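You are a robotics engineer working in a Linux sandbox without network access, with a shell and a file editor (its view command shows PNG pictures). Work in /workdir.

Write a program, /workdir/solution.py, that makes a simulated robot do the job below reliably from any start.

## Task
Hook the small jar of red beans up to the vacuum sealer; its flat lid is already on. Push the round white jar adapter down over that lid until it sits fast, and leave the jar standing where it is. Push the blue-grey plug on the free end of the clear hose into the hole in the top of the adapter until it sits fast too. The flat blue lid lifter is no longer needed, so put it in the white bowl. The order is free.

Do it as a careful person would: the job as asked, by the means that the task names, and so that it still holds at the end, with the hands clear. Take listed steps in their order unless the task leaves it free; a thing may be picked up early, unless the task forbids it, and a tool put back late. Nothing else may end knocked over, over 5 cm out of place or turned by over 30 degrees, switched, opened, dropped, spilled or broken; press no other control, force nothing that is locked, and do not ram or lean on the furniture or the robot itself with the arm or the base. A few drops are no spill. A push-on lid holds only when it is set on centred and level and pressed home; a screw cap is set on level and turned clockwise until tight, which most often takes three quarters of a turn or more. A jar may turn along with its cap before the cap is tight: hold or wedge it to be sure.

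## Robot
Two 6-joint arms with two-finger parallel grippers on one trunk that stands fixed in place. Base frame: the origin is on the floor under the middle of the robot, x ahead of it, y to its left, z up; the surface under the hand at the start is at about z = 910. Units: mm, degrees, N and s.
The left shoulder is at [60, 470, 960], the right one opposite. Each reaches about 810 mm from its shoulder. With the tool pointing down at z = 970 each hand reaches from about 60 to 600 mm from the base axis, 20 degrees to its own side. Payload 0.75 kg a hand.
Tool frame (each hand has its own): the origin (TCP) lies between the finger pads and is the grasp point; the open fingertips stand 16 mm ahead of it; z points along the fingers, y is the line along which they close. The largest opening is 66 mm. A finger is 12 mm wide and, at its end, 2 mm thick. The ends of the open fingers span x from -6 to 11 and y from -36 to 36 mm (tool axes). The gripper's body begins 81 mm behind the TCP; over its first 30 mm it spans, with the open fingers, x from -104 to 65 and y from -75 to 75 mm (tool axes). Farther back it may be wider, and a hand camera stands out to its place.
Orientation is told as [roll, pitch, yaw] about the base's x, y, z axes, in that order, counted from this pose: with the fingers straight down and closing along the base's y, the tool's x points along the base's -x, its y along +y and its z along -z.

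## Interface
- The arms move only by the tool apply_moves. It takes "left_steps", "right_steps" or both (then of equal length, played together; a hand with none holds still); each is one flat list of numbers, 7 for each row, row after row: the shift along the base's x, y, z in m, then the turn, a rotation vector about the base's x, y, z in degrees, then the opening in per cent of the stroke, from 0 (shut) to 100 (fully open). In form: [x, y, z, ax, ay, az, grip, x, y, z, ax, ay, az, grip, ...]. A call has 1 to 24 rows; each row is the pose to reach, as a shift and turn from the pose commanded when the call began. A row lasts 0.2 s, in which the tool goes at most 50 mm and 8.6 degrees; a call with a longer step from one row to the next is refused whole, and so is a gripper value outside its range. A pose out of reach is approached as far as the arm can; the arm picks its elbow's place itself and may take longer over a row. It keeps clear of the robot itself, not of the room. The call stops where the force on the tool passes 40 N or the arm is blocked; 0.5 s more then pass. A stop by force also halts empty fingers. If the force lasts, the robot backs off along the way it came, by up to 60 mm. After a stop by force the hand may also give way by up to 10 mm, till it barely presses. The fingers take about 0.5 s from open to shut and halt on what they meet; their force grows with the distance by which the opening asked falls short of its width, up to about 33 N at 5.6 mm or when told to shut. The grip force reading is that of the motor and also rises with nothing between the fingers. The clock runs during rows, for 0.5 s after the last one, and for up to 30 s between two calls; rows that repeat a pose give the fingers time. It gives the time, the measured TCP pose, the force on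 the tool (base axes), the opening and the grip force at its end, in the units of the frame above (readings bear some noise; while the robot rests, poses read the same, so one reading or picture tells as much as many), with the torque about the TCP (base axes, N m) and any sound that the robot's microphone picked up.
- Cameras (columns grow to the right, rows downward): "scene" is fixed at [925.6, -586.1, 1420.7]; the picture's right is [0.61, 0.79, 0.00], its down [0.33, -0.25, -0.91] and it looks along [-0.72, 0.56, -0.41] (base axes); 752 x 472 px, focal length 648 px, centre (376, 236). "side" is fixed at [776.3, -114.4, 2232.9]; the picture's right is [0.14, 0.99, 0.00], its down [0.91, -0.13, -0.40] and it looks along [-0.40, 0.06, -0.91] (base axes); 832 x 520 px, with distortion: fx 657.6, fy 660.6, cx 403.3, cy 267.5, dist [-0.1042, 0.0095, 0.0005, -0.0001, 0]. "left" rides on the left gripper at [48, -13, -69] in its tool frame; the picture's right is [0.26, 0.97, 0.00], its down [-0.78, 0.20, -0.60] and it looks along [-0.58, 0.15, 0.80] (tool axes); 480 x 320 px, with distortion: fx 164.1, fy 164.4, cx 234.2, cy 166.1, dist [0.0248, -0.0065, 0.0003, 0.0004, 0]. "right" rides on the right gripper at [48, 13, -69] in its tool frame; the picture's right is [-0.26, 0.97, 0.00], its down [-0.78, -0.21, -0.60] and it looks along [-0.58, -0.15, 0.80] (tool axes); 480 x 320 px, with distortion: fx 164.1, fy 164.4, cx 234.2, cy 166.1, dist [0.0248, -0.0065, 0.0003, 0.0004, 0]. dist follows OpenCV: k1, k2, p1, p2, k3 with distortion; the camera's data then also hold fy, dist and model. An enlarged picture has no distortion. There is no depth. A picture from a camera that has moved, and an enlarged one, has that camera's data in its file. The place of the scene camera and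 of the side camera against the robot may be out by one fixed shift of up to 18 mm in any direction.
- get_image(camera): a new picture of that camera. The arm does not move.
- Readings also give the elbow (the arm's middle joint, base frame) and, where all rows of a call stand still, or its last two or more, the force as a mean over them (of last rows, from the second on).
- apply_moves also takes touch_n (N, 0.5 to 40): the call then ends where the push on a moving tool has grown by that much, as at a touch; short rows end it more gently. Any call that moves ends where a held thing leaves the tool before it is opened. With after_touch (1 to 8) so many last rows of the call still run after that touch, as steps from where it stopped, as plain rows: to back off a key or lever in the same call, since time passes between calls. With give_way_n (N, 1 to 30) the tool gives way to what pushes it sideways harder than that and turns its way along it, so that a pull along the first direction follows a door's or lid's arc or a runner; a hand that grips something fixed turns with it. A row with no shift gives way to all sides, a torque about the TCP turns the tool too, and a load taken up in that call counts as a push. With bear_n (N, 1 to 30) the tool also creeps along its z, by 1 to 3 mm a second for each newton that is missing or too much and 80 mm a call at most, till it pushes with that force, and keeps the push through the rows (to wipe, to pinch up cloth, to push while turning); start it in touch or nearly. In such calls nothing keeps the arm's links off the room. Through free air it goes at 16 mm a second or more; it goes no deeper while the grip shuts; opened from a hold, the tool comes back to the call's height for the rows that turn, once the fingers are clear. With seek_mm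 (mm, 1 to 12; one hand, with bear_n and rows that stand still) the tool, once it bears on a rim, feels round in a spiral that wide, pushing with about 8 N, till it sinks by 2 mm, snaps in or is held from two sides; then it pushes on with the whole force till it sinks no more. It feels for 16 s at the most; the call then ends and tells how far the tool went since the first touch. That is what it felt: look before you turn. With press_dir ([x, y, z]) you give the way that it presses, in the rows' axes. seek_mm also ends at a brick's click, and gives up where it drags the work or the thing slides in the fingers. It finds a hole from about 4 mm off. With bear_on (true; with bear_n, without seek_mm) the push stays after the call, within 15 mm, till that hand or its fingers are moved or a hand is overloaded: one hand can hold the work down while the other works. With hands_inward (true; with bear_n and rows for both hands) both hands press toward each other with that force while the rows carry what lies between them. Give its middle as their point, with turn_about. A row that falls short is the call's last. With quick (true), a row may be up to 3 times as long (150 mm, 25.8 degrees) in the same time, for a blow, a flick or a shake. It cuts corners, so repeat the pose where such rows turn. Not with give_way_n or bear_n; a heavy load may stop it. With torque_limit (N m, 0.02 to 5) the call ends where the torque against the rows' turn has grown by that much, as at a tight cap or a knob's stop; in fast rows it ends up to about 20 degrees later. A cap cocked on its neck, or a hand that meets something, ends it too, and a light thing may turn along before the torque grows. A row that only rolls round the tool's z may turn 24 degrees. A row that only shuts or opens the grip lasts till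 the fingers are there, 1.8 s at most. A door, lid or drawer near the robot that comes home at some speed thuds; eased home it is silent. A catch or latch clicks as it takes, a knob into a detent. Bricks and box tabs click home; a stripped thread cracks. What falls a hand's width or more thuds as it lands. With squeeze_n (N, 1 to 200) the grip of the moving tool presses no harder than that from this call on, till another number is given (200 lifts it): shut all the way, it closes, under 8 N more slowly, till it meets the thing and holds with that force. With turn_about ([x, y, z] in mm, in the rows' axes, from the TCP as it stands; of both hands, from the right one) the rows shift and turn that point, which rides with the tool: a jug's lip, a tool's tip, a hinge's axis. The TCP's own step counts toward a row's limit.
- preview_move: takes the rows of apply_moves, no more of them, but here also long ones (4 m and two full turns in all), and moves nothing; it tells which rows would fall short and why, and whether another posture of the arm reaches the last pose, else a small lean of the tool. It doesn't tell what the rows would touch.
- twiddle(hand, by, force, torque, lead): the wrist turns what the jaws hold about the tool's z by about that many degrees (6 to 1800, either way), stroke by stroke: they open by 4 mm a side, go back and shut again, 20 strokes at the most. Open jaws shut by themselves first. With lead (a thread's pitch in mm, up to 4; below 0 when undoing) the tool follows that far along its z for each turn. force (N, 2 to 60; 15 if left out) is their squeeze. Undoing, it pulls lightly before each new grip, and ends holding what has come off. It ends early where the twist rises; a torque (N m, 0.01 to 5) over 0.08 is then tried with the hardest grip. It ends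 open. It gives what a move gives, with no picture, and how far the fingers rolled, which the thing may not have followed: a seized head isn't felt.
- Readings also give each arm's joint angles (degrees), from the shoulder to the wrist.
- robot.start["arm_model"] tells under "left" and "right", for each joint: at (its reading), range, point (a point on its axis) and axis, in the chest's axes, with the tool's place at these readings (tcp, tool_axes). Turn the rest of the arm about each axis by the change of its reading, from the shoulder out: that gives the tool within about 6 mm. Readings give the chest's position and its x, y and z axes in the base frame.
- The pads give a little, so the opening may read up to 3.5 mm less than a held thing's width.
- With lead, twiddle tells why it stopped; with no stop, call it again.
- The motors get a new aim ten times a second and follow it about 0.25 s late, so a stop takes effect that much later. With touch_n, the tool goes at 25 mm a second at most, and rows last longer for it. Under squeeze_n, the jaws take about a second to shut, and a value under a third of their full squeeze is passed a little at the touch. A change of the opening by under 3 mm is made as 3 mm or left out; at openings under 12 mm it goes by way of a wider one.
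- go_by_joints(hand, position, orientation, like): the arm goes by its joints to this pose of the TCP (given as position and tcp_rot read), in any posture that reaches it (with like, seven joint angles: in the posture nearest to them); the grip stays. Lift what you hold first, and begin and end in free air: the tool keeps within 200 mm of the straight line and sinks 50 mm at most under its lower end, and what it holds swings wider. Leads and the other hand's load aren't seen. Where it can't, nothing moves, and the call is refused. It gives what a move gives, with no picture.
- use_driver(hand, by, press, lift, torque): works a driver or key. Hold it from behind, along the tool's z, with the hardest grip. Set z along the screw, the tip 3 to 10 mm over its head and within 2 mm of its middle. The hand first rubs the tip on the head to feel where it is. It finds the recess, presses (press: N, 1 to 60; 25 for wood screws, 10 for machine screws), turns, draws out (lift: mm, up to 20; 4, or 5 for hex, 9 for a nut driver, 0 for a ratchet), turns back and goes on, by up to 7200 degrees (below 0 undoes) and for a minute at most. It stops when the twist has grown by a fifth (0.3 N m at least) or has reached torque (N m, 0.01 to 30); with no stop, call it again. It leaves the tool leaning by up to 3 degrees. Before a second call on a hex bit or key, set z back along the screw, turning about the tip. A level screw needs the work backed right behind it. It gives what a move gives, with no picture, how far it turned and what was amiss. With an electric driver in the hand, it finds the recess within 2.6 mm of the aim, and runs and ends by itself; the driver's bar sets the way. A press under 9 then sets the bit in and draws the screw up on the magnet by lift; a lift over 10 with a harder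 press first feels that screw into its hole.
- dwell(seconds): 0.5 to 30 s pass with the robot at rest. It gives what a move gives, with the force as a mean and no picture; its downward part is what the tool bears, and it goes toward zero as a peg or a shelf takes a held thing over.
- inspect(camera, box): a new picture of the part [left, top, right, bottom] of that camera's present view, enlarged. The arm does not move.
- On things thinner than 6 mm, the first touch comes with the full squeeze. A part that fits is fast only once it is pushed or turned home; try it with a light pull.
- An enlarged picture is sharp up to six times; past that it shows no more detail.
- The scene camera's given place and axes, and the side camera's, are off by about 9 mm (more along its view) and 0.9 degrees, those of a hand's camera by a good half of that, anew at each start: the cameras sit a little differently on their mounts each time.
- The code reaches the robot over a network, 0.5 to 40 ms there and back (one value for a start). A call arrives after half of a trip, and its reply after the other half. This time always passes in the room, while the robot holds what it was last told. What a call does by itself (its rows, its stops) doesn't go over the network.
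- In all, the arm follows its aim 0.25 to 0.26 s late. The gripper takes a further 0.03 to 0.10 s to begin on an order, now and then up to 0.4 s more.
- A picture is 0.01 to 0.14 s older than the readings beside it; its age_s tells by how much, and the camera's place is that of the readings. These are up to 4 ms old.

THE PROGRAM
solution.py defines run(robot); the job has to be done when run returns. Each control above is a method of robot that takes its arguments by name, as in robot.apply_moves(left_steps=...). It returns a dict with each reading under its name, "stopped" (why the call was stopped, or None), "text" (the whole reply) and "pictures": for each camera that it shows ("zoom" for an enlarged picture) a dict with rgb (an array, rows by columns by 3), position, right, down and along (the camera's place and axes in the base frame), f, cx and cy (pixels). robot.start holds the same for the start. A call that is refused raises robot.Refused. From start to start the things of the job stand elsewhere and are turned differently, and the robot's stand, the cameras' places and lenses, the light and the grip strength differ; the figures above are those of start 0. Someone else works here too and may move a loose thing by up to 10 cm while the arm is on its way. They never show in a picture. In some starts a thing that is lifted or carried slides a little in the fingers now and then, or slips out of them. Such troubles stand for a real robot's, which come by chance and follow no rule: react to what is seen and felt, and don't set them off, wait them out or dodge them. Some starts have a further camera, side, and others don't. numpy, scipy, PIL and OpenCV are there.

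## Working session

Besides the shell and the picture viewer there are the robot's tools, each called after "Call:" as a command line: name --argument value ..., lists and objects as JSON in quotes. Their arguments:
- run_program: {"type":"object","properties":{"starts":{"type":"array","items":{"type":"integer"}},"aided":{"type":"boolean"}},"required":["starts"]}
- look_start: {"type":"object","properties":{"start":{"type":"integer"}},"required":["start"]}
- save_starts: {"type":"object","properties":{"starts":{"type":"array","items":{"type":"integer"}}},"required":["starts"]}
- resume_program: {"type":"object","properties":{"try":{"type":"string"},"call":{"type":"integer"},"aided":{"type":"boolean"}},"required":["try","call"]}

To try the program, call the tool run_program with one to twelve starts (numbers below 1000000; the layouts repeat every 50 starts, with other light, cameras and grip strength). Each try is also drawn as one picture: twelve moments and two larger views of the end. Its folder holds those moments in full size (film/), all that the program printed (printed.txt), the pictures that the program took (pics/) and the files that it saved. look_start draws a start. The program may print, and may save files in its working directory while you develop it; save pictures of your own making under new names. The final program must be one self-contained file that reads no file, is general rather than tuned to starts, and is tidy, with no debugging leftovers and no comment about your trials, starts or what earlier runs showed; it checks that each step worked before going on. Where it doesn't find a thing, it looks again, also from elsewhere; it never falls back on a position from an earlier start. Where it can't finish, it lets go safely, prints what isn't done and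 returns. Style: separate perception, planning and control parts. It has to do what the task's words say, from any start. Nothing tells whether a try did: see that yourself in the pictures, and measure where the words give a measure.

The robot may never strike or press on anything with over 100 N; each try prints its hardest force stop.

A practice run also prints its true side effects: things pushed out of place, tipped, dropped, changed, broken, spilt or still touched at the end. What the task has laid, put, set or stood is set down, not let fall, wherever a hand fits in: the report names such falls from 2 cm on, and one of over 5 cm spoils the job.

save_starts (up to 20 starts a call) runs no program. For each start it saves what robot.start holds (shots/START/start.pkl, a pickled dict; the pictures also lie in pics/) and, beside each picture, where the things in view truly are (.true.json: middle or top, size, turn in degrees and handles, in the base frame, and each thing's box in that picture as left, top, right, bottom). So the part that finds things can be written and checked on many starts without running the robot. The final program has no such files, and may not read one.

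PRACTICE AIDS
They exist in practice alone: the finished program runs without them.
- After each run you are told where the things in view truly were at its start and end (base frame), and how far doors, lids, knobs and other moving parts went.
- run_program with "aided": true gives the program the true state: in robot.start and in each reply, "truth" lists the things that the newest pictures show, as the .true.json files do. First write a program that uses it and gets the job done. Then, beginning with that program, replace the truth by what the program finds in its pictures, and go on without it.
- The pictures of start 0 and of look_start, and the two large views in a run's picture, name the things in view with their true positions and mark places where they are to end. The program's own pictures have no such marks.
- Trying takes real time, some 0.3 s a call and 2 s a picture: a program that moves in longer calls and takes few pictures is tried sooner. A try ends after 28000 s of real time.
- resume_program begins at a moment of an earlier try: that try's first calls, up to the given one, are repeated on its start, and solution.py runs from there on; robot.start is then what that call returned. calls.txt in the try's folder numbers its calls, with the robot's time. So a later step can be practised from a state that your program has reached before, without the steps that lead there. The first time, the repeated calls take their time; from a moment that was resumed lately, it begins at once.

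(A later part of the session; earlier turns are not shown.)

```bash
cd /workdir && cat src/p0_geom.py src/p4_plan.py
```

```text
import collections
import itertools

import cv2
import numpy as np
from scipy.linalg import block_diag
from scipy.spatial.transform import Rotation

UP = np.array([0.0, 0.0, 1.0])
TABLE = 910.0
SHOULDERS = {"left": np.array([60.0, 470.0, 960.0]), "right": np.array([60.0, -470.0, 960.0])}


class Trouble(Exception):
    """A step did not work out; the message tells how."""


# ---------------------------------------------------------------- geometry

def unit(v):
    v = np.asarray(v, float)
    return v / max(np.linalg.norm(v), 1e-12)


def turn(vector):
    """Rotation matrix of a rotation vector in degrees."""
    return Rotation.from_rotvec(np.asarray(vector, float), degrees=True).as_matrix()


def about_z(angle):
    c, s = np.cos(np.radians(angle)), np.sin(np.radians(angle))
    return np.array([[c, -s, 0], [s, c, 0], [0, 0, 1]])


def about_y(angle):
    c, s = np.cos(np.radians(angle)), np.sin(np.radians(angle))
    return np.array([[c, 0, s], [0, 1, 0], [-s, 0, c]])


def turn_vector(matrix):
    return Rotation.from_matrix(matrix).as_rotvec(degrees=True)


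def turn_between(a, b):
    """Smallest rotation that takes direction a to direction b."""
    return turn(unit(np.cross(a, b)) * angle_between(a, b))


def angle_between(a, b):
    return np.degrees(np.arctan2(np.linalg.norm(np.cross(a, b)), np.dot(a, b)))


def level(heading):
    """Horizontal unit vector with this heading in degrees."""
    return np.array([np.cos(np.radians(heading)), np.sin(np.radians(heading)), 0.0])


def heading_of(v):
    return np.degrees(np.arctan2(v[1], v[0]))


def flat(v):
    return np.array([v[0], v[1], 0.0])


def norm(v):
    return float(np.linalg.norm(v))


class Pose:
    """A rigid placement: origin p and axes R."""

    def __init__(self, p=(0, 0, 0), R=None):
        self.p = np.array(p, float)
        self.R = np.eye(3) if R is None else np.array(R, float)

    def __mul__(self, other):
        return Pose(self.at(other.p), self.R @ other.R)

    def at(self, points):
        return np.asarray(points, float) @ self.R.T + self.p

    def inverse(self):
        return Pose(-self.R.T @ self.p, self.R.T)

    def moved(self, shift, rotation=None):
        return Pose(self.p + shift, self.R if rotation is None else turn(rotation) @ self.R)

    @property
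    def axis(self):
        return self.R[:, 2]


def lying(heading):
    """Axes of a long thing flat on the table: x up, z along this heading."""
    return np.column_stack([UP, np.cross(level(heading), UP), level(heading)])


# --------------------------------------------------- planning: arm kinematics

UPPER_ARM, FOREARM, HAND = 306.0, 300.0, 200.0
FINGERS_DOWN = np.diag([-1.0, 1.0, -1.0])
WIDE_OPEN = 66.0
MARGIN = 4.0

# Waist, shoulder lean, elbow bend, forearm roll, wrist pitch, hand roll. The lean keeps the elbow
# from swinging out behind the robot, the pitch keeps the wrist away from its singular posture.
JOINT_LIMITS = np.array([[-110, -15, 24, -150, 20, -160], [110, 78, 150, 150, 119, 160]], float)
JOINT_COMFORT = np.array([[-80, -5, 45, -50, 40, -70], [80, 60, 135, 50, 108, 70]], float)


def tool_axes(heading, tilt):
    """Fingers leaning from straight down toward this heading, with the hand camera on the near side."""
    return about_z(heading) @ about_y(-tilt) @ FINGERS_DOWN


def tool_with(local, point, axes):
    """The tool pose with these axes that has its point `local` at `point`."""
    return Pose(point - axes @ local, axes)


def backed(tool, distance):
    return tool.moved(-distance * tool.axis)


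def joints_of(side, tool):
    wrist = tool.p - HAND * tool.axis - SHOULDERS[side]
    span = np.clip(norm(wrist), 20, UPPER_ARM + FOREARM - 0.01)
    lean = angle_between(UP, wrist) - np.degrees(
        np.arccos((UPPER_ARM ** 2 + span ** 2 - FOREARM ** 2) / (2 * UPPER_ARM * span)))
    bend = np.degrees(np.arccos((span ** 2 - UPPER_ARM ** 2 - FOREARM ** 2) / (2 * UPPER_ARM * FOREARM)))
    hand = (about_z(heading_of(wrist)) @ about_y(lean + bend)).T @ tool.R
    return np.array([heading_of(wrist), lean, bend, *np.degrees([
        np.arctan2(hand[1, 2], hand[0, 2]), np.arccos(np.clip(hand[2, 2], -1, 1)), np.arctan2(hand[2, 1], -hand[2, 0])])])


def arm_plane(side, tool):
    return about_z(heading_of(backed(tool, HAND).p - SHOULDERS[side]))


def elbow_of(side, joints):
    return SHOULDERS[side] + UPPER_ARM * (about_z(joints[0]) @ about_y(joints[1]))[:, 2]


def tool_of(side, joints):
    forearm = about_z(joints[0]) @ about_y(joints[1] + joints[2])
    axes = forearm @ about_z(joints[3]) @ about_y(joints[4]) @ about_z(joints[5])
    return Pose(elbow_of(side, joints) + FOREARM * forearm[:, 2] + HAND * axes[:, 2], axes)


def strain(side, tool):
    """0 for an easy posture, about 1 for each joint at its limit, infinite beyond."""
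    joints = joints_of(side, tool)
    used = np.maximum((joints - JOINT_COMFORT) / (JOINT_LIMITS - JOINT_COMFORT), 0)
    return float(np.sum(used ** 2)) if used.max() <= 1 else np.inf


def home(side):
    return Pose(SHOULDERS[side] + [260, 0, 210], FINGERS_DOWN)


# -------------------------------------------------------- planning: collisions

def filled_box(xs, ys, zs):
    return box(*(np.linspace(low, high, int((high - low) / 26) + 2) for low, high in (xs, ys, zs)))


GRIPPER_BODY = np.concatenate([
    filled_box((-20, 20), (-76, 76), (-97, -72)),
    filled_box((20, 63), (-28, 28), (-97, -72)),
    filled_box((-121, 6), (-28, 28), (-134, -92)),
    lathe([(35, z) for z in range(-230, -120, 25)], 8),
])


def arm_points(side, tool, opening):
    """Points on the fingers, and points on the rest of the gripper and the forearm."""
    solids = finger_solids(opening)
    tips = np.concatenate(solids + [(solid[:4] + solid[4:8]) / 2 for solid in solids])
    forearm = np.linspace(backed(tool, HAND).p, elbow_of(side, joints_of(side, tool)), 8)
    return tool.at(tips), np.concatenate([tool.at(GRIPPER_BODY), forearm - 35 * UP, forearm + 35 * UP])


class Layout(dict):
    """The poses in which the job's things are believed to be, by their kinds."""

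    def __missing__(self, kind):
        raise Trouble(f"the {kind.name} was not found")

    def with_pose(self, kind, pose):
        return Layout({**self, kind: pose})

    def capped(self, pose):
        """The layout once the adapter sits on the jar in this pose."""
        rest = {kind: self[kind] for kind in self if kind not in (JAR, ADAPTER)}
        return Layout({**rest, CAPPED_JAR: pose})

    def obstacles(self, without):
        """Upright rings as rows of x, y, inner radius, outer radius, bottom and top."""
        rings = []
        for kind, pose in self.items():
            if kind in without:
                continue
            top, centre = pose.at(kind.corners)[:, 2].max(), pose.at(kind.middle)[:2]
            if kind is LIFTER:
                rings += [[*pose.at([0, 0, z])[:2], 0, 18, 0, top] for z in range(-44, 45, 22)]
            elif kind is ADAPTER:
                rings += [[*centre, 0, 22, 0, top], [*centre, 0, 45, 0, top - 18]]
            elif kind is JAR:
                rings += [[*centre, 0, 36, 0, top], [*centre, 0, 41, 0, top - 26]]
            elif kind is CAPPED_JAR:
                rings += [[*centre, 0, 22, 0, top], [*centre, 0, 45, top - 52, top - 18], [*centre, 0, 41, 0, top - 52]]
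            else:
                rings.append([*centre, 70 * (kind is BOWL), kind.radius, 0, top])
        return np.array(rings).reshape(-1, 6)

    def gap(self, points, without=()):
        """Least distance of these points from any thing."""
        rings, heights = self.obstacles(without), points[:, 2:]
        radii = np.linalg.norm(points[:, None, :2] - rings[:, :2], axis=-1)
        aside = np.maximum(np.maximum(rings[:, 2] - radii, radii - rings[:, 3]), 0)
        beyond = np.maximum(np.maximum(rings[:, 4] - heights, heights - rings[:, 5]), 0)
        return np.hypot(aside, beyond).min(initial=999)

    def clearance(self, side, tool, opening, touching=(), without=()):
        """Least distance of the arm from the table and the things, but of the fingers from those they touch."""
        tips, body = arm_points(side, tool, opening)
        return min(self.gap(tips, [*touching, *without]), self.gap(body, without), 1.5 * (body[:, 2].min() - TABLE) - 10)

    def cost(self, side, tools, opening, touching=(), without=()):
        """How awkward the worst of these tool poses is; infinite if one is out of reach or too near something."""
        worst = max(strain(side, tool) for tool in tools)
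        if worst == np.inf:
            return worst
        room = min(self.clearance(side, tool, opening, touching, without) for tool in tools)
        return worst + (max(45 - room, 0) / 20) ** 2 + (max(17 - room, 0) / 4) ** 2 if room > MARGIN else np.inf


# ----------------------------------------------------------- planning: grasps

class Grip:
    """Where a thing is taken, and its grasps: (awkwardness, tool pose in the thing's grip frame)."""

    def __init__(self, point, widths, opening, grasps):
        self.point, self.widths, self.opening, self.grasps = np.array(point, float), widths, opening, grasps


def round_knob():
    return [(0.0, tool_with([3.5, 0, 4], np.zeros(3), tool_axes(heading, tilt)))
            for heading in range(-105, 106, 15) for tilt in (20, 32, 44, 56)]


def across_bar(offsets, skews, opening):
    """Grasps across a bar that lies along x, with the lower fingertip just over the table."""
    grasps = []
    for heading, skew, lean, roll, offset in itertools.product((0, 180), skews, range(-30, 51, 10), (0, -12, 12), offsets):
        axes = about_z(skew) @ turn([roll, 0, 0]) @ tool_axes(heading, lean)
        lowest = (box([-5, 5], [-opening / 2, opening / 2], [0]) @ axes.T)[:, 2].min()
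        awkward = 1.4 * (roll != 0) + 0.8 * (skew != 0) + 0.4 * (lean > 30) + abs(offset) / 50
        grasps.append((awkward, tool_with(FINGERTIP, np.array([offset, 0, max(-lowest - 5.5, -4.5)]), axes)))
    return grasps


GRIPS = {
    ADAPTER: Grip([0, 0, 50], (38, 45), WIDE_OPEN, round_knob()),
    LIFTER: Grip([5.5, 0, 0], (8, 27), 46.0, across_bar((0, -30, 18), (0,), 46.0)),
    PLUG: Grip([0, 0, 29], (9.5, 21), 34.0, across_bar((0, 4, -7), (0, -15, 15), 34.0)),
}
STANDOFFS = (110.0, 45.0, 16.0)


def levelled(kind, pose):
    """The pose of a thing at rest, rid of the tilt that its measurement has."""
    point = GRIPS[kind].point if kind in GRIPS else kind.middle
    axes = np.eye(3)
    if kind.long:
        axes = lying(heading_of(pose.axis))
        axes = axes @ about_z(90 * round(heading_of(axes.T @ pose.R[:, 0]) / 90))
    return tool_with(point, pose.at(point), axes)


def grip_frame(kind, pose):
    return Pose(pose.at(GRIPS[kind].point), about_z(heading_of(pose.axis) if kind.long else 0))


def hold_of(kind, tool, pose):
    """How the thing sits in the tool once gripped: between the pads, and a long thing squared to them."""
    hold, point = tool.inverse() * pose, GRIPS[kind].point
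    axes = hold.R
    if kind.long:
        face = axes[:, np.abs(axes[1, :2]).argmax()]
        axes = turn_between(face, [0, np.sign(face[1]), 0]) @ axes
    return tool_with(point, hold.at(point) * [1, 0, 1], axes)


class Goal:
    """Poses in which a thing may end, the things that the fingers then come near, and how it may be held."""

    def __init__(self, poses, near=(), sides=("left", "right"), allows=lambda hold: True, final=True):
        self.poses, self.near, self.sides, self.allows, self.final = poses, near, sides, allows, final


class Transfer:
    """One hand's way to take a thing (grasp, in its grip frame) to an end pose."""

    def __init__(self, side, grasp, end, final, cost):
        self.side, self.grasp, self.end, self.final, self.cost = side, grasp, end, final, cost


def best_end(layout, kind, side, hold, goal, now):
    """The goal pose, and its cost, that suits a thing held at `hold` in the tool, which is at `now`."""
    best, least = None, np.inf
    for end in goal.poses:
        tool = end * hold.inverse()
        turned = (norm(turn_vector(tool.R @ now.R.T)) / 130) ** 2
        if turned + strain(side, tool) < least:
            cost = turned + layout.cost(side, [tool, tool.moved(60 * UP)], GRIPS[kind].opening, goal.near, [kind])
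            if cost < least:
                best, least = end, cost
    return best, least


def possible_picks(layout, kind, sides=("left", "right"), most_awkward=np.inf):
    """(cost, side, grasp) of every way to take the thing where it is, the easiest first."""
    frame, grip = grip_frame(kind, layout[kind]), GRIPS[kind]
    picks = [(awkward + layout.cost(side, [backed(frame * grasp, d) for d in (0, 40, 100)], grip.opening, [kind]),
              side, grasp) for side in sides for awkward, grasp in grip.grasps if awkward <= most_awkward]
    return sorted((pick for pick in picks if pick[0] < np.inf), key=lambda pick: pick[0])


def plan_direct(layout, kind, goal, picks):
    pose, best = levelled(kind, layout[kind]), None
    frame = grip_frame(kind, pose)
    for pick_cost, side, grasp in picks:
        if best and pick_cost > best.cost:
            break
        hold = hold_of(kind, frame * grasp, pose)
        if side in goal.sides and goal.allows(hold):
            end, end_cost = best_end(layout, kind, side, hold, goal, frame * grasp)
            if end is not None and (best is None or pick_cost + end_cost < best.cost):
                best = Transfer(side, grasp, end, goal.final, pick_cost + end_cost)
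    return best


def free_spots(layout, kind):
    """Resting poses on bare table among the other things, the handiest first."""
    pose = levelled(kind, layout[kind])
    here = pose.at(kind.middle)
    if here[2] > TABLE + kind.rest + 15:
        here[2] = TABLE + kind.rest
    if kind is PLUG:
        # The hose draws the plug back from any place but those to the side of it.
        points, turns, handiest = here + np.outer((35, -35, 60, -60), np.cross(UP, pose.axis)), (0,), here
    else:
        nearest = min(layout[other].at(other.middle)[0] for other in layout)
        points = box(np.arange(nearest + 25, 540, 35), np.arange(-175, 250, 35), [here[2]])
        turns, handiest = ((0, 45, -45, 90) if kind.long else (0,)), np.array([400, 0, here[2]])
    spots = [(norm(point - handiest) + abs(angle), kind.placed(point, about_z(angle) @ pose.R))
             for point in points for angle in turns
             if layout.gap(point[None], [kind]) > kind.radius + 35 and not under_hose(layout, kind, point)]
    return [spot for _, spot in sorted(spots, key=lambda spot: spot[0])]


def under_hose(layout, kind, point):
    if kind is PLUG or PLUG not in layout:
        return False
    return norm(flat(point - layout[PLUG].at([0, 0, 100]))) < kind.radius + 90


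def plan_transfer(layout, kind, goal, good_enough):
    """Straight to the goal if one grasp serves both ends well enough, else first to a spot from which one does."""
    picks = possible_picks(layout, kind)
    direct = plan_direct(layout, kind, goal, picks)
    if direct and direct.cost < good_enough:
        return direct
    best, least = direct, direct.cost if direct else np.inf
    fetched = 0
    for spot in free_spots(layout, kind):
        first = plan_direct(layout, kind, Goal([spot] if kind.long else turned_poses(spot), final=False), picks[:24])
        if first:
            then = layout.with_pose(kind, spot)
            onward = plan_direct(then, kind, goal, possible_picks(then, kind, goal.sides, 0.0))
            fetched += 1
            if onward and max(first.cost, onward.cost) + 0.7 < least:
                best, least = first, max(first.cost, onward.cost) + 0.7
            if (best is not direct and least < 2.2) or fetched > (20 if best else 80):
                break
    return best


def resting_place(layout, kind, side, hold, now):
    """Where a thing in the hand can be put back on the table: where it was taken, or else on a free spot."""
    taken_at = layout[kind]
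    spots = [taken_at] * int(taken_at.at(kind.middle)[2] < TABLE + kind.rest + 15) + free_spots(layout, kind)
    for spot in spots:
        end, _ = best_end(layout, kind, side, hold, Goal([spot] if kind.long else turned_poses(spot)), now)
        if end is not None:
            return end
    raise Trouble(f"there is no room to set the {kind.name} down")


def turned_poses(pose, step=15):
    return [Pose(pose.p, about_z(angle) @ pose.R) for angle in range(0, 360, step)]


BOWL_REST = 35.0


def in_bowl(bowl, axes):
    """The pose with these axes in which the lid lifter rests across the bowl."""
    return LIFTER.grounded(LIFTER.placed(bowl.p, axes), bowl.p[2] + BOWL_REST)


def clears_knob(hold):
    """Whether fingers that hold the plug like this stay over the adapter's knob when the plug is home."""
    finger = finger_solids(16)[0]
    edges = hold.inverse().at(np.concatenate(np.linspace(finger[:4], finger[4:8], 26)))
    over_knob = np.hypot(edges[:, 0], edges[:, 1]) < 22
    return edges[over_knob, 2].min() - SEATS[PLUG].depth > KNOB_TOP - RECESS_FLOOR + 2.5


def goal_of(layout, kind):
    if kind is LIFTER:
        axes = levelled(kind, layout[kind]).R
        return Goal([in_bowl(layout[BOWL], about_z(angle) @ axes) for angle in range(0, 360, 15)])
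    seat = SEATS[kind]
    seated = seat.home(layout[seat.base])
    if kind is ADAPTER:
        return Goal(turned_poses(seated), [JAR], ["left"])
    return Goal(turned_poses(seated.moved(seat.depth * UP), 10), [CAPPED_JAR], ["left"], clears_knob)


def adapter_goes_first(layout):
    """Whether the lid lifter is easier to take once the adapter is on the jar."""
    if not all(kind in layout for kind in (LIFTER, ADAPTER, JAR)):
        return False
    now, later = (min([pick[0] for pick in possible_picks(each, LIFTER)], default=99)
                  for each in (layout, layout.capped(SEATS[ADAPTER].home(layout[JAR]))))
    return later < now - 0.2


# --------------------------------------------------- planning: looks and routes

HAND_CAMERA = np.array([48.0, 0.0, -69.0])
FREE_SIGHT = about_y(-8) @ UP
OVER_ALL = TABLE + 175


def lookouts(layout, point, sides, tilts, distances, floor, of=()):
    """(side, tool pose) from which a hand's camera has a view of the point, the best first.

    The first of the tilts and of the distances are the ones preferred."""
    found = []
    for side, swing, tilt, distance in itertools.product(sides, (0, -20, 20, -40, 40), tilts, distances):
        axes = tool_axes(heading_of(point - SHOULDERS[side]) + swing, tilt)
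        tool = tool_with(HAND_CAMERA + distance * FREE_SIGHT, point, axes)
        if tool.p[2] > floor:
            blocked = layout.gap(np.linspace(tool.at(HAND_CAMERA), point, 12), of) < 20
            cost = 3 * blocked + abs(swing) / 100 + abs(tilt - tilts[0]) / 25 + abs(distance - distances[0]) / 100
            found.append((cost + layout.cost(side, [tool], WIDE_OPEN), side, tool))
    return [(side, tool) for cost, side, tool in sorted(found, key=lambda entry: entry[0]) if cost < np.inf]


def pressing_pose(point):
    """The left tool's pose with its shut fingertips on this point."""
    heading = heading_of(point - SHOULDERS["left"])
    tools = [tool_with(FINGERTIP, point, tool_axes(heading, tilt)) for tilt in (10, 17, 24, 31, 38)]
    return min(tools, key=lambda tool: strain("left", tool.moved(25 * UP)) + angle_between(tool.axis, -UP) / 30)


def watch_posts(layout, point):
    """Poses from which the right hand's camera sees the point from the side, each far from those before it."""
    views = [tool for _, tool in lookouts(layout, point, ["right"], (52, 60, 44, 68, 36), range(250, 500, 30),
                                          TABLE + 120, list(layout))]
    posts = []
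    for tool in views:
        if all(angle_between(tool.axis, post.axis) > 18 for post in posts):
            posts.append(tool)
    return posts[:3]


def raised_joints(side, tool, height):
    """The joints that bring the tool up to this height, drawn in toward the shoulder as far as its reach needs."""
    tool = tool.moved(max(height - tool.p[2], 0) * UP)
    wrist = backed(tool, HAND).p - SHOULDERS[side]
    farthest = np.sqrt(max((0.975 * (UPPER_ARM + FOREARM)) ** 2 - wrist[2] ** 2, 1))
    tool = tool.moved(min(farthest - norm(flat(wrist)), 0) * unit(flat(wrist)))
    return np.clip(joints_of(side, tool), *JOINT_LIMITS)


def route(layout, side, start, goal, opening, load=None, hold=None):
    """Poses from start to goal: up, across by the joints at the least height that clears all, and down.

    The plug goes as straight as the joints allow, so that its hose is not led round anything."""

    def clear(tool):
        if load is None:
            return tool.p[2] > OVER_ALL - 10 and layout.clearance(side, tool, opening) > 35
        corners = (tool * hold).at(load.corners[::5])
        return min(layout.clearance(side, tool, opening, without=[load]), layout.gap(corners, [load]),
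                   corners[:, 2].min() - TABLE) > 28

    for straightness in (1, 0.7, 0.4, 0) if load is PLUG else (0,):
        for height in np.arange(min(start.p[2], goal.p[2]), TABLE + 330 - 90 * straightness, 15):
            ends = [raised_joints(side, end, height) for end in (start, goal)]
            swing = [tool_of(side, joints) for joints in np.linspace(*ends, int(np.abs(ends[1] - ends[0]).max() / 3.5) + 2)]
            line = np.linspace(swing[0].p, swing[-1].p, len(swing))
            across = [tool.moved(straightness * (point - tool.p)) for tool, point in zip(swing, line)]
            if all(strain(side, tool) < np.inf for tool in across[1:-1] if straightness) and all(map(clear, across)):
                return [*across, goal]
    return None
```

```bash
cd /workdir && cat src/p5_ctrl.py src/p3_eyes.py
```

```text
# ---------------------------------------------------------------------- control

class Link:
    """The robot's calls, with the newest readings kept at hand.

    A hand truly stands at a slant to its reading, which stays about the same in the plane of its arm."""

    def __init__(self, robot):
        self.robot = robot
        self.first_pictures = robot.start["pictures"]
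        self.readings = dict(robot.start)
        self.snaps = 0
        self.slants_seen = {side: [] for side in SHOULDERS}
        self.slants = {side: np.zeros(3) for side in SHOULDERS}

    def call(self, name, **arguments):
        try:
            reply = getattr(self.robot, name)(**arguments)
        except self.robot.Refused as refusal:
            raise Trouble(f"{name} was refused: {refusal}") from refusal
        self.readings.update(reply)
        self.snaps += any(line.startswith("heard") and "snap" in line for line in reply["text"].splitlines())
        return reply

    def reading(self, side):
        axes = Rotation.from_euler("xyz", self.readings[f"{side}_tcp_rot"], degrees=True).as_matrix()
        return Pose(self.readings[f"{side}_position"], axes @ FINGERS_DOWN)

    def tool(self, side):
        read = self.reading(side)
        return read.moved(0, arm_plane(side, read) @ self.slants[side])

    def as_read(self, side, tool):
        read = tool
        for _ in range(4):
            read = tool.moved(0, -arm_plane(side, read) @ self.slants[side])
        return read

    def level_by(self, side, axis):
        """Learns the hand's slant from an upright thing that its camera sees with this axis."""
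        rest = turn_vector(turn_between(axis, UP)) @ arm_plane(side, self.reading(side))
        self.slants_seen[side].append(self.slants[side] + rest)
        self.slants[side] = np.median(self.slants_seen[side], axis=0)
        dbg('slant', side, self.slants[side])  #dbg

    def opening(self, side):
        return self.readings[f"{side}_opening"]


def steps_between(start, end, longest, widest):
    """Poses on the straight way from start to end, at most these mm and degrees apart."""
    shift, rotation = end.p - start.p, turn_vector(end.R @ start.R.T)
    count = int(np.ceil(max(norm(shift) / longest, norm(rotation) / widest, 1)))
    return [start.moved(shift * k / count, rotation * k / count) for k in range(1, count + 1)]


def way_through(poses, longest, widest):
    return [step for start, end in zip(poses, poses[1:]) for step in steps_between(start, end, longest, widest)]


class Arm:
    """One arm. Its joints stick until their aim leads them by some play, which the moves make up for."""

    PLAY = np.array([0.12, 0.88, 0.48, 0.2, 0.2, 0.2])
    MOST_ROWS = 24

    def __init__(self, link, side):
        self.link, self.side = link, side
        self.lead = np.zeros(6)
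        self.grip = WIDE_OPEN
        self.load, self.hold = None, None

    @property
    def pose(self):
        return self.link.tool(self.side)

    def is_empty(self):
        return self.link.opening(self.side) < 3

    def load_poses(self, doubt):
        """Where the load should be and, if there is much doubt, how it may have swung between the pads."""
        point = GRIPS[self.load].point
        angles = (0, -12, 12, -24, 24, -38, 38) if doubt > 9 else (0,)
        return [self.pose * tool_with(point, self.hold.at(point), about_y(angle) @ self.hold.R) for angle in angles]

    def send(self, rows, **options):
        """Plays rows of (shift, turn); tells why the call was stopped, if it was."""
        steps = [float(value) for shift, rotation in rows
                 for value in (*(shift / 1000), *rotation, 100 * self.grip / WIDE_OPEN)]
        stopped = self.link.call("apply_moves", **{f"{self.side}_steps": steps}, **options)["stopped"]
        if stopped:
            self.lead = np.zeros(6)
        return stopped

    def stay(self, count, **options):
        return self.send([(np.zeros(3), np.zeros(3))] * count, **options)

    def follow(self, poses, pace=30.0):
        start = self.link.reading(self.side)
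        joints, lead, aims = joints_of(self.side, start), self.lead, [start]
        for pose in way_through([start, *(self.link.as_read(self.side, pose) for pose in poses)], pace, 6.0):
            step = joints_of(self.side, pose) - joints
            joints = joints + step
            lead = np.where(step > 0.04, np.maximum(lead, 0.92 * self.PLAY),
                            np.where(step < -0.04, np.minimum(lead, -0.92 * self.PLAY), lead))
            aims.append(tool_of(self.side, joints + lead - self.lead))
        aims = [start, *way_through(aims, 48.0, 8.3), aims[-1]]
        for first in range(0, len(aims) - 1, self.MOST_ROWS):
            base, *part = aims[first:first + self.MOST_ROWS + 1]
            stopped = self.send([(aim.p - base.p, turn_vector(aim.R @ base.R.T)) for aim in part])
            if stopped:
                raise Trouble(f"the {self.side} arm was {stopped}")
        self.lead = np.clip(lead + joints - joints_of(self.side, self.link.reading(self.side)), -self.PLAY, self.PLAY)
        if self.load and self.is_empty():
            raise Trouble(f"the {self.load.name} slipped out of the fingers")

    def reach(self, goal, tolerance=1.5, tries=3, pace=20.0):
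        """Goes straight to the goal through free air and makes up for what it falls short."""
        for _ in range(tries):
            if norm(self.pose.p - goal.p) < tolerance and norm(turn_vector(self.pose.R @ goal.R.T)) < 1.0:
                break
            self.follow([goal], pace)
            if norm(self.pose.p - goal.p) > 30:
                raise Trouble(f"the {self.side} arm fell short of its aim")

    def rise(self, height):
        """Goes straight up, first taking back whatever push the hand exerts."""
        start = self.pose
        for _ in range(4):
            self.follow([self.pose.moved((start.p[2] + height - self.pose.p[2]) * UP)], 12.0)
            if self.pose.p[2] > start.p[2] + 0.6 * height:
                break

    def set_grip(self, opening):
        if opening != self.grip or abs(self.link.opening(self.side) - opening) > 3:
            self.grip = opening
            self.stay(3)
        if opening > 0:
            self.load = None

    def bear(self, force, rows=10):
        """Presses straight down with this force; tells whether the arm could."""
        stopped = self.stay(rows, bear_n=force, press_dir=[0, 0, -1])
        dbg('bear', force, self.pose.p, self.link.readings[self.side + '_ft_force'], 'snaps', self.link.snaps, stopped, truth_line())  #dbg
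        self.lead = np.zeros(6)
        return not stopped

    def press(self, point):
        """Presses down harder and harder with this point of the tool until something snaps; tells if it did."""
        snaps = self.link.snaps
        if not self.bear(4):
            return self.link.snaps > snaps
        start = self.pose.at(point)
        for force in (8, 12, 16, 20, 23, 26, 30):
            if self.link.snaps > snaps:
                break
            self.ease_sideways(self.pose.at(point) - start)
            if not self.bear(force):
                break
        return self.link.snaps > snaps

    def ease_sideways(self, drift):
        """Takes back a sideways push, which would drag the work or stop the press early."""
        shift = 0.15 * flat(self.link.readings[f"{self.side}_ft_force"]) - flat(drift)
        if norm(shift) > 1.5:
            self.send([(unit(shift) * min(norm(shift), 3), np.zeros(3))] * 2)
            dbg('ease', shift, self.link.readings[self.side + '_ft_force'])  #dbg


class Guide:
    """Steers the thing that an arm holds into its seat by what the witnesses see."""

    def __init__(self, arm, seat, base_pose):
        self.arm, self.seat, self.base_pose = arm, seat, base_pose
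        self.place = Pose(base_pose.at(seat.frame.p))
        self.witnesses, self.doubt, self.aim = [], 33.0, np.zeros(3)

    def gap(self):
        """The thing's pose in the seat's frame, carried on from the last look by the arm's readings."""
        return self.place.inverse() * self.arm.pose * self.arm.hold

    def off_aim(self):
        return norm(flat(self.gap().p - self.aim))

    def ask(self, witness, doubt):
        solids = finger_solids(self.arm.link.opening(self.arm.side))
        gaps = [self.place.inverse() * pose for pose in self.arm.load_poses(doubt)]
        sighting = witness.report(gaps, doubt, [self.arm.hold.inverse().at(solid) for solid in solids])
        dbg_report(witness, sighting)  #dbg
        return sighting

    def muster(self, cameras):
        """Takes on one camera after another as a witness until two views agree."""
        sightings = {}
        for camera in cameras:
            self.witnesses = [witness for witness in self.witnesses if witness.camera is not camera]
            witness = Witness(camera, self.seat, self.base_pose)
            sighting = self.ask(witness, self.doubt)
            if sighting:
                self.witnesses.append(witness)
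                for other in sightings:
                    if sighting.crosses(sightings[other]):
                        self.witnesses = [each for each in self.witnesses if each in (witness, other)]
                        self.believe({witness: sighting, other: sightings[other]})
                        return
                sightings[witness] = sighting
        self.witnesses = self.witnesses[:1]
        if not self.witnesses:
            raise Trouble(f"the {self.seat.kind.name} and the {self.seat.base.name} were not both seen")
        self.believe({witness: sightings[witness] for witness in self.witnesses})

    def believe(self, sightings):
        """Corrects the hold and the seat's place by these witnesses' sightings."""
        expected, paired = self.gap(), len(sightings) > 1
        gap = fuse([Sighting(expected, np.eye(6) * (self.doubt / 3) ** 2),
                    *(sighting.blurred(0.015 if paired else 0.004) for sighting in sightings.values())])
        if paired:
            for witness, sighting in sightings.items():
                witness.learn(sighting, gap)
        point = GRIPS[self.seat.kind].point
        held = tool_with(point, (self.arm.pose * self.arm.hold).at(point), gap.R)
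        self.arm.hold, self.place = self.arm.pose.inverse() * held, Pose(held.p - gap.p)
        self.doubt = 4.0 if norm(gap.p - expected.p) < 4 else 8.0
        dbg_gap(self, gap)  #dbg

    def watch(self):
        for _ in range(2):
            sightings = {witness: self.ask(witness, self.doubt) for witness in self.witnesses}
            if any(sightings.values()):
                self.believe({witness: sighting for witness, sighting in sightings.items() if sighting})
                return
            self.doubt = 25.0
        raise Trouble(f"the {self.seat.kind.name} was lost from sight")

    def lined_up(self, tolerance):
        return self.off_aim() < tolerance and angle_between(self.gap().axis, UP) < 1.0 + tolerance

    def move(self, height):
        gap = self.gap()
        tilted = angle_between(gap.axis, UP) > 0.8 and height > 4
        axes = turn_between(gap.axis, UP) @ gap.R if tilted else gap.R
        self.arm.follow([self.place * Pose(self.aim + height * UP, axes) * self.arm.hold.inverse()], 8.0)
        dbg('     move', height, self.gap().p, '%.1f' % angle_between(self.gap().axis, UP))  #dbg

    def line_up(self, height):
        tolerance = self.seat.tolerance + (height - self.seat.stages[-1]) / 12
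        for _ in range(4):
            for _ in range(3):
                self.move(height)
                if self.lined_up(0.7 * tolerance) and abs(self.gap().p[2] - height) < 1 + tolerance:
                    break
            self.watch()
            if self.lined_up(tolerance):
                break

    def enter(self):
        """Lowers the thing step by step; tells whether it got down and stayed in line."""
        slack, snaps = self.seat.slack, self.arm.link.snaps
        for height in self.seat.entry:
            self.move(height)
            if self.arm.link.snaps > snaps:
                return True
            if self.gap().p[2] > height + slack + 1.5:
                return False
        self.watch()
        return self.gap().p[2] < self.seat.entry[-1] + slack + 1.5 and self.off_aim() < slack

    def entries(self):
        """Lines the thing up and enters it, yielding when it is in.

        If it catches, or more is asked for, it backs out and tries again, a little to one side after another."""
        for height in self.seat.stages:
            self.line_up(height)
        for heading in (None, 90, 270, 0, 180, 45, 225, None):
            if self.enter():
                yield
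            self.aim = np.zeros(3) if heading is None else 0.9 * level(heading)
            self.arm.rise(self.seat.stages[-1] + 3 - self.gap().p[2])
            self.doubt = 8.0
            self.watch()
            self.line_up(self.seat.stages[-1])
        raise Trouble(f"the {self.seat.kind.name} did not go into its seat")


# --------------------------------------------------------- perception: cameras

class Camera:
    """One of the robot's cameras. A hand's camera rides on that arm's tool."""

    def __init__(self, link, name):
        self.link, self.name, self.on_hand = link, name, name in SHOULDERS
        self.lens = link.first_pictures[name]
        self.size = np.array(self.lens["rgb"].shape[1::-1])
        self.mount = self.carrier().inverse() * View.of(self.lens).pose
        self.correction, self.calibrated = Pose(), False

    def carrier(self):
        return self.link.tool(self.name) if self.on_hand else Pose()

    def pose(self):
        return self.carrier() * self.correction * self.mount

    def raw_pixels(self, points):
        local = self.pose().inverse().at(points)
        plane = np.clip(local[:, :2] / np.maximum(local[:, 2:], 1.0), -1.6, 1.6)
        k1, k2 = self.lens.get("dist", (0, 0))[:2]
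        square = np.sum(plane ** 2, axis=1, keepdims=True)
        return self.lens["f"] * plane * (1 + k1 * square + k2 * square ** 2) + [self.lens["cx"], self.lens["cy"]]

    def enlarge(self, centre, half):
        centre = np.clip(centre, half, self.size - half)
        frame = [int(round(value)) for value in (*(centre - half), *(centre + half))]
        view = View.of(self.link.call("inspect", camera=self.name, box=frame)["pictures"]["zoom"])
        if self.on_hand:
            view.pose = self.carrier() * self.correction * self.link.reading(self.name).inverse() * view.pose
        return view

    def without_fingers(self, view):
        if self.on_hand:
            for solid in finger_solids(self.link.opening(self.name)):
                view.cover(self.carrier().at(solid), 4)
        return view

    def overview(self):
        return self.without_fingers(self.enlarge(self.size / 2, self.size / 2))

    def zoom(self, points, margin):
        """An enlarged view of these points and margin mm round them, or None if they are out of sight."""
        middle = self.pose().inverse().at(points.mean(0))
        pixels = self.raw_pixels(points)
        low, high = pixels.min(0), pixels.max(0)
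        if middle[2] < 20 or np.any(high < 0) or np.any(low > self.size):
            return None
        spare = margin * self.lens["f"] * norm(middle) / middle[2] ** 2
        low, high = np.maximum(low - spare, 0), np.minimum(high + spare, self.size)
        share = np.clip(np.max((high - low) / self.size), 1 / 6, 1)
        return self.without_fingers(self.enlarge((low + high) / 2, share * self.size / 2))

    def calibrate(self):
        """Finds how the camera sits on its mount from the look of the open fingers."""
        tool = self.carrier()
        view = self.enlarge(self.size / 2, self.size * 0.28)
        fit = locate(view, fingers(self.link.opening(self.name)), [tool], [6, 6, 6, 0.4, 0.4, 0.4], 15, 18, tries=8)
        keep_fit(self, view, 'fingers', fingers(self.link.opening(self.name)), fit)  #dbg
        if fit.support > 0.7:
            self.correction, self.calibrated = fit.pose.inverse() * tool, True
        dbg('mount', self.name, self.correction.p, turn_vector(self.correction.R), fit.support)  #dbg

    def fit(self, view, kind, priors, doubt, tilt=4.0):
        """The thing's fit within about `doubt` mm of one of the priors, or None if it is not there."""
        if view is None:
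            return None
        spin = 15.0 if kind.long else 0.01
        rise, deep = (min(doubt, 13), min(doubt, 24)) if self.on_hand else (doubt, 2 * doubt)
        fit = locate(view, kind.model, priors, [doubt, doubt, rise, tilt, tilt, spin], doubt, deep,
                     tries=14 + min(len(priors), 20) if self.on_hand and doubt > 12 else 5 + len(priors) // 10)
        keep_fit(self, view, kind.name, kind.model, fit)  #dbg
        return fit if fit.support > kind.least_support and fit.seen > 0.3 else None

    def measure(self, kind, priors, doubt, tilt=4.0):
        view = self.zoom(np.concatenate([prior.at(kind.corners) for prior in priors]), doubt + 5)
        return self.fit(view, kind, priors, doubt, 2 * tilt if kind.long else tilt)

    def search(self, kind, known):
        """Fits of the thing anywhere on the table, the best first; `known` things are passed over."""
        view = self.overview()
        for other, pose in known.items():
            if other is not kind:
                view.cover(pose.at(other.corners), int(8 * view.f / max(view.depth(pose.p), 100)))
        fits = []
        for place in likely_places(view, kind, WORK_AREA, 4):
            fit = self.measure(kind, kind.resting(place), 35, 4 if self.on_hand else 1.5)
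            if fit and fit.seen > 0.6:
                fits.append(fit)
                if fit.support > kind.least_support + 0.18:
                    break
        return sorted(fits, key=lambda fit: -fit.support)


# ------------------------------------------ perception: a held thing at its seat

class Seat:
    """Where a held thing goes on its base thing, and how deep it then sits.

    It is lined up within `tolerance` at each of the heights `stages`, then lowered through the heights
    `entry`, from which it may stray by `slack`."""

    def __init__(self, kind, base, point, depth, stages, entry, tolerance, slack):
        self.kind, self.base, self.frame, self.depth = kind, base, Pose(point), depth
        self.stages, self.entry, self.tolerance, self.slack = stages, entry, tolerance, slack

    def home(self, base_pose):
        """The pose of the thing once it is in."""
        return Pose(base_pose.at(self.frame.p) - self.depth * UP)


SEATS = {
    ADAPTER: Seat(ADAPTER, JAR, [0, 0, 0], 16.0, stages=(62, 24, 6), entry=(3.5, 1.5, 0, -2, -5, -9, -13, -17),
                  tolerance=0.8, slack=4.5),
    PLUG: Seat(PLUG, CAPPED_JAR, HOLE.p, 7.7, stages=(35, 14, 5), entry=(3, 1.5, 0, -1.5), tolerance=0.7, slack=1.4),
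}


def near_side(adapter, view):
    """Corners of the part of the adapter that hides what goes into its hole."""
    toward = unit(flat(adapter.inverse().at(view.pose.p)))
    ring = lathe([(21, RECESS_FLOOR), (21, KNOB_TOP), (30, 20)])
    return adapter.at(ring[ring @ toward > np.where(ring[:, 2] > RECESS_FLOOR, 16, 0)])


class Sighting:
    """A thing's pose in its seat's frame, with its covariance and the line of sight along which it was seen."""

    def __init__(self, pose, spread, sight=np.zeros(3)):
        self.pose, self.spread, self.sight = pose, spread, sight

    def blurred(self, share):
        """The same, unsure of the distance by this share of it."""
        along = np.append(share * self.sight, np.zeros(3))
        return Sighting(self.pose, self.spread + np.outer(along, along), self.sight)

    def crosses(self, other):
        """Whether the two were seen from clearly different sides and agree."""
        apart = self.pose.p - other.pose.p
        spread = sum(sighting.blurred(0.02).spread[:3, :3] for sighting in (self, other)) + np.eye(3)
        return 15 < angle_between(self.sight, other.sight) < 165 and apart @ np.linalg.solve(spread, apart) < 12


class Witness:
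    """A camera at rest that watches a held thing come to its seat."""

    def __init__(self, camera, seat, base_pose):
        self.camera, self.seat = camera, seat
        self.base, self.known = Fit(base_pose), False
        self.overshoot = np.zeros(3)

    def report(self, gaps, doubt, fingers_at):
        """A sighting or None. `gaps` are the poses expected, `fingers_at` the fingers' solids in the thing's frame."""
        kind, base = self.seat.kind, self.seat.base
        gaps = [gap.moved(self.overshoot) for gap in gaps]
        expected = self.base.pose * self.seat.frame * gaps[0]
        base_doubt = 4 if self.known else 30
        view = self.camera.zoom(np.concatenate([expected.at(kind.corners), self.base.pose.at(base.corners)]),
                                max(doubt, base_doubt) + 4)
        if view is None:
            return None
        self._fit_base(view.copy(), expected, base_doubt, fingers_at)
        if not self.known:
            return None
        seat = self.base.pose * self.seat.frame
        expected = seat * gaps[0]
        for solid in fingers_at if doubt < 6 else ():
            if view.depth(expected.at(solid[:4].mean(0))) < view.depth(expected.at(GRIPS[kind].point)) - 2:
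                view.cover(expected.at(solid))
        if kind is PLUG:
            view.cover(near_side(self.base.pose, view), 1)
        fit = self.camera.fit(view, kind, [seat * gap for gap in gaps], doubt, tilt=2 + doubt / 3)
        if fit is None:
            return None
        return Sighting((seat.inverse() * fit.pose).moved(-self.overshoot),
                        fit.spread + self.base.spread + np.diag([0.04] * 3 + [0.2] * 3),
                        (fit.pose.p - view.pose.p) @ seat.R)

    def learn(self, sighting, gap):
        """Notes by how much it misjudges the distance, given the gap found together with another witness."""
        along = unit(sighting.sight)
        self.overshoot = self.overshoot + along * ((sighting.pose.p - gap.p) @ along)

    def _fit_base(self, view, expected, doubt, fingers_at):
        """The last good fit of the base is kept while the held thing hides it."""
        if self.known:
            for solid in (self.seat.kind.corners, *fingers_at):
                view.cover(expected.at(solid))
        fit = self.camera.fit(view, self.seat.base, [self.base.pose], doubt, 4 if self.camera.on_hand else 1)
        if fit and (fit.seen > 0.75 or not self.known):
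            self.base, self.known = fit, True


def fuse(sightings):
    """The pose on which the sightings agree; one that is far off counts little."""
    first = sightings[0].pose
    gaps = [np.append(each.pose.p - first.p, turn_vector(each.pose.R @ first.R.T)) for each in sightings]
    sharpness = [np.linalg.inv(each.spread) for each in sightings]
    weights = np.ones(len(sightings))
    for _ in range(8):
        mean = np.linalg.solve(sum(w * s for w, s in zip(weights, sharpness)),
                               sum(w * s @ gap for w, s, gap in zip(weights, sharpness, gaps)))
        weights = [1 / (1 + (gap - mean) @ s @ (gap - mean) / 10) for s, gap in zip(sharpness, gaps)]
    return first.moved(mean[:3], mean[3:])
```

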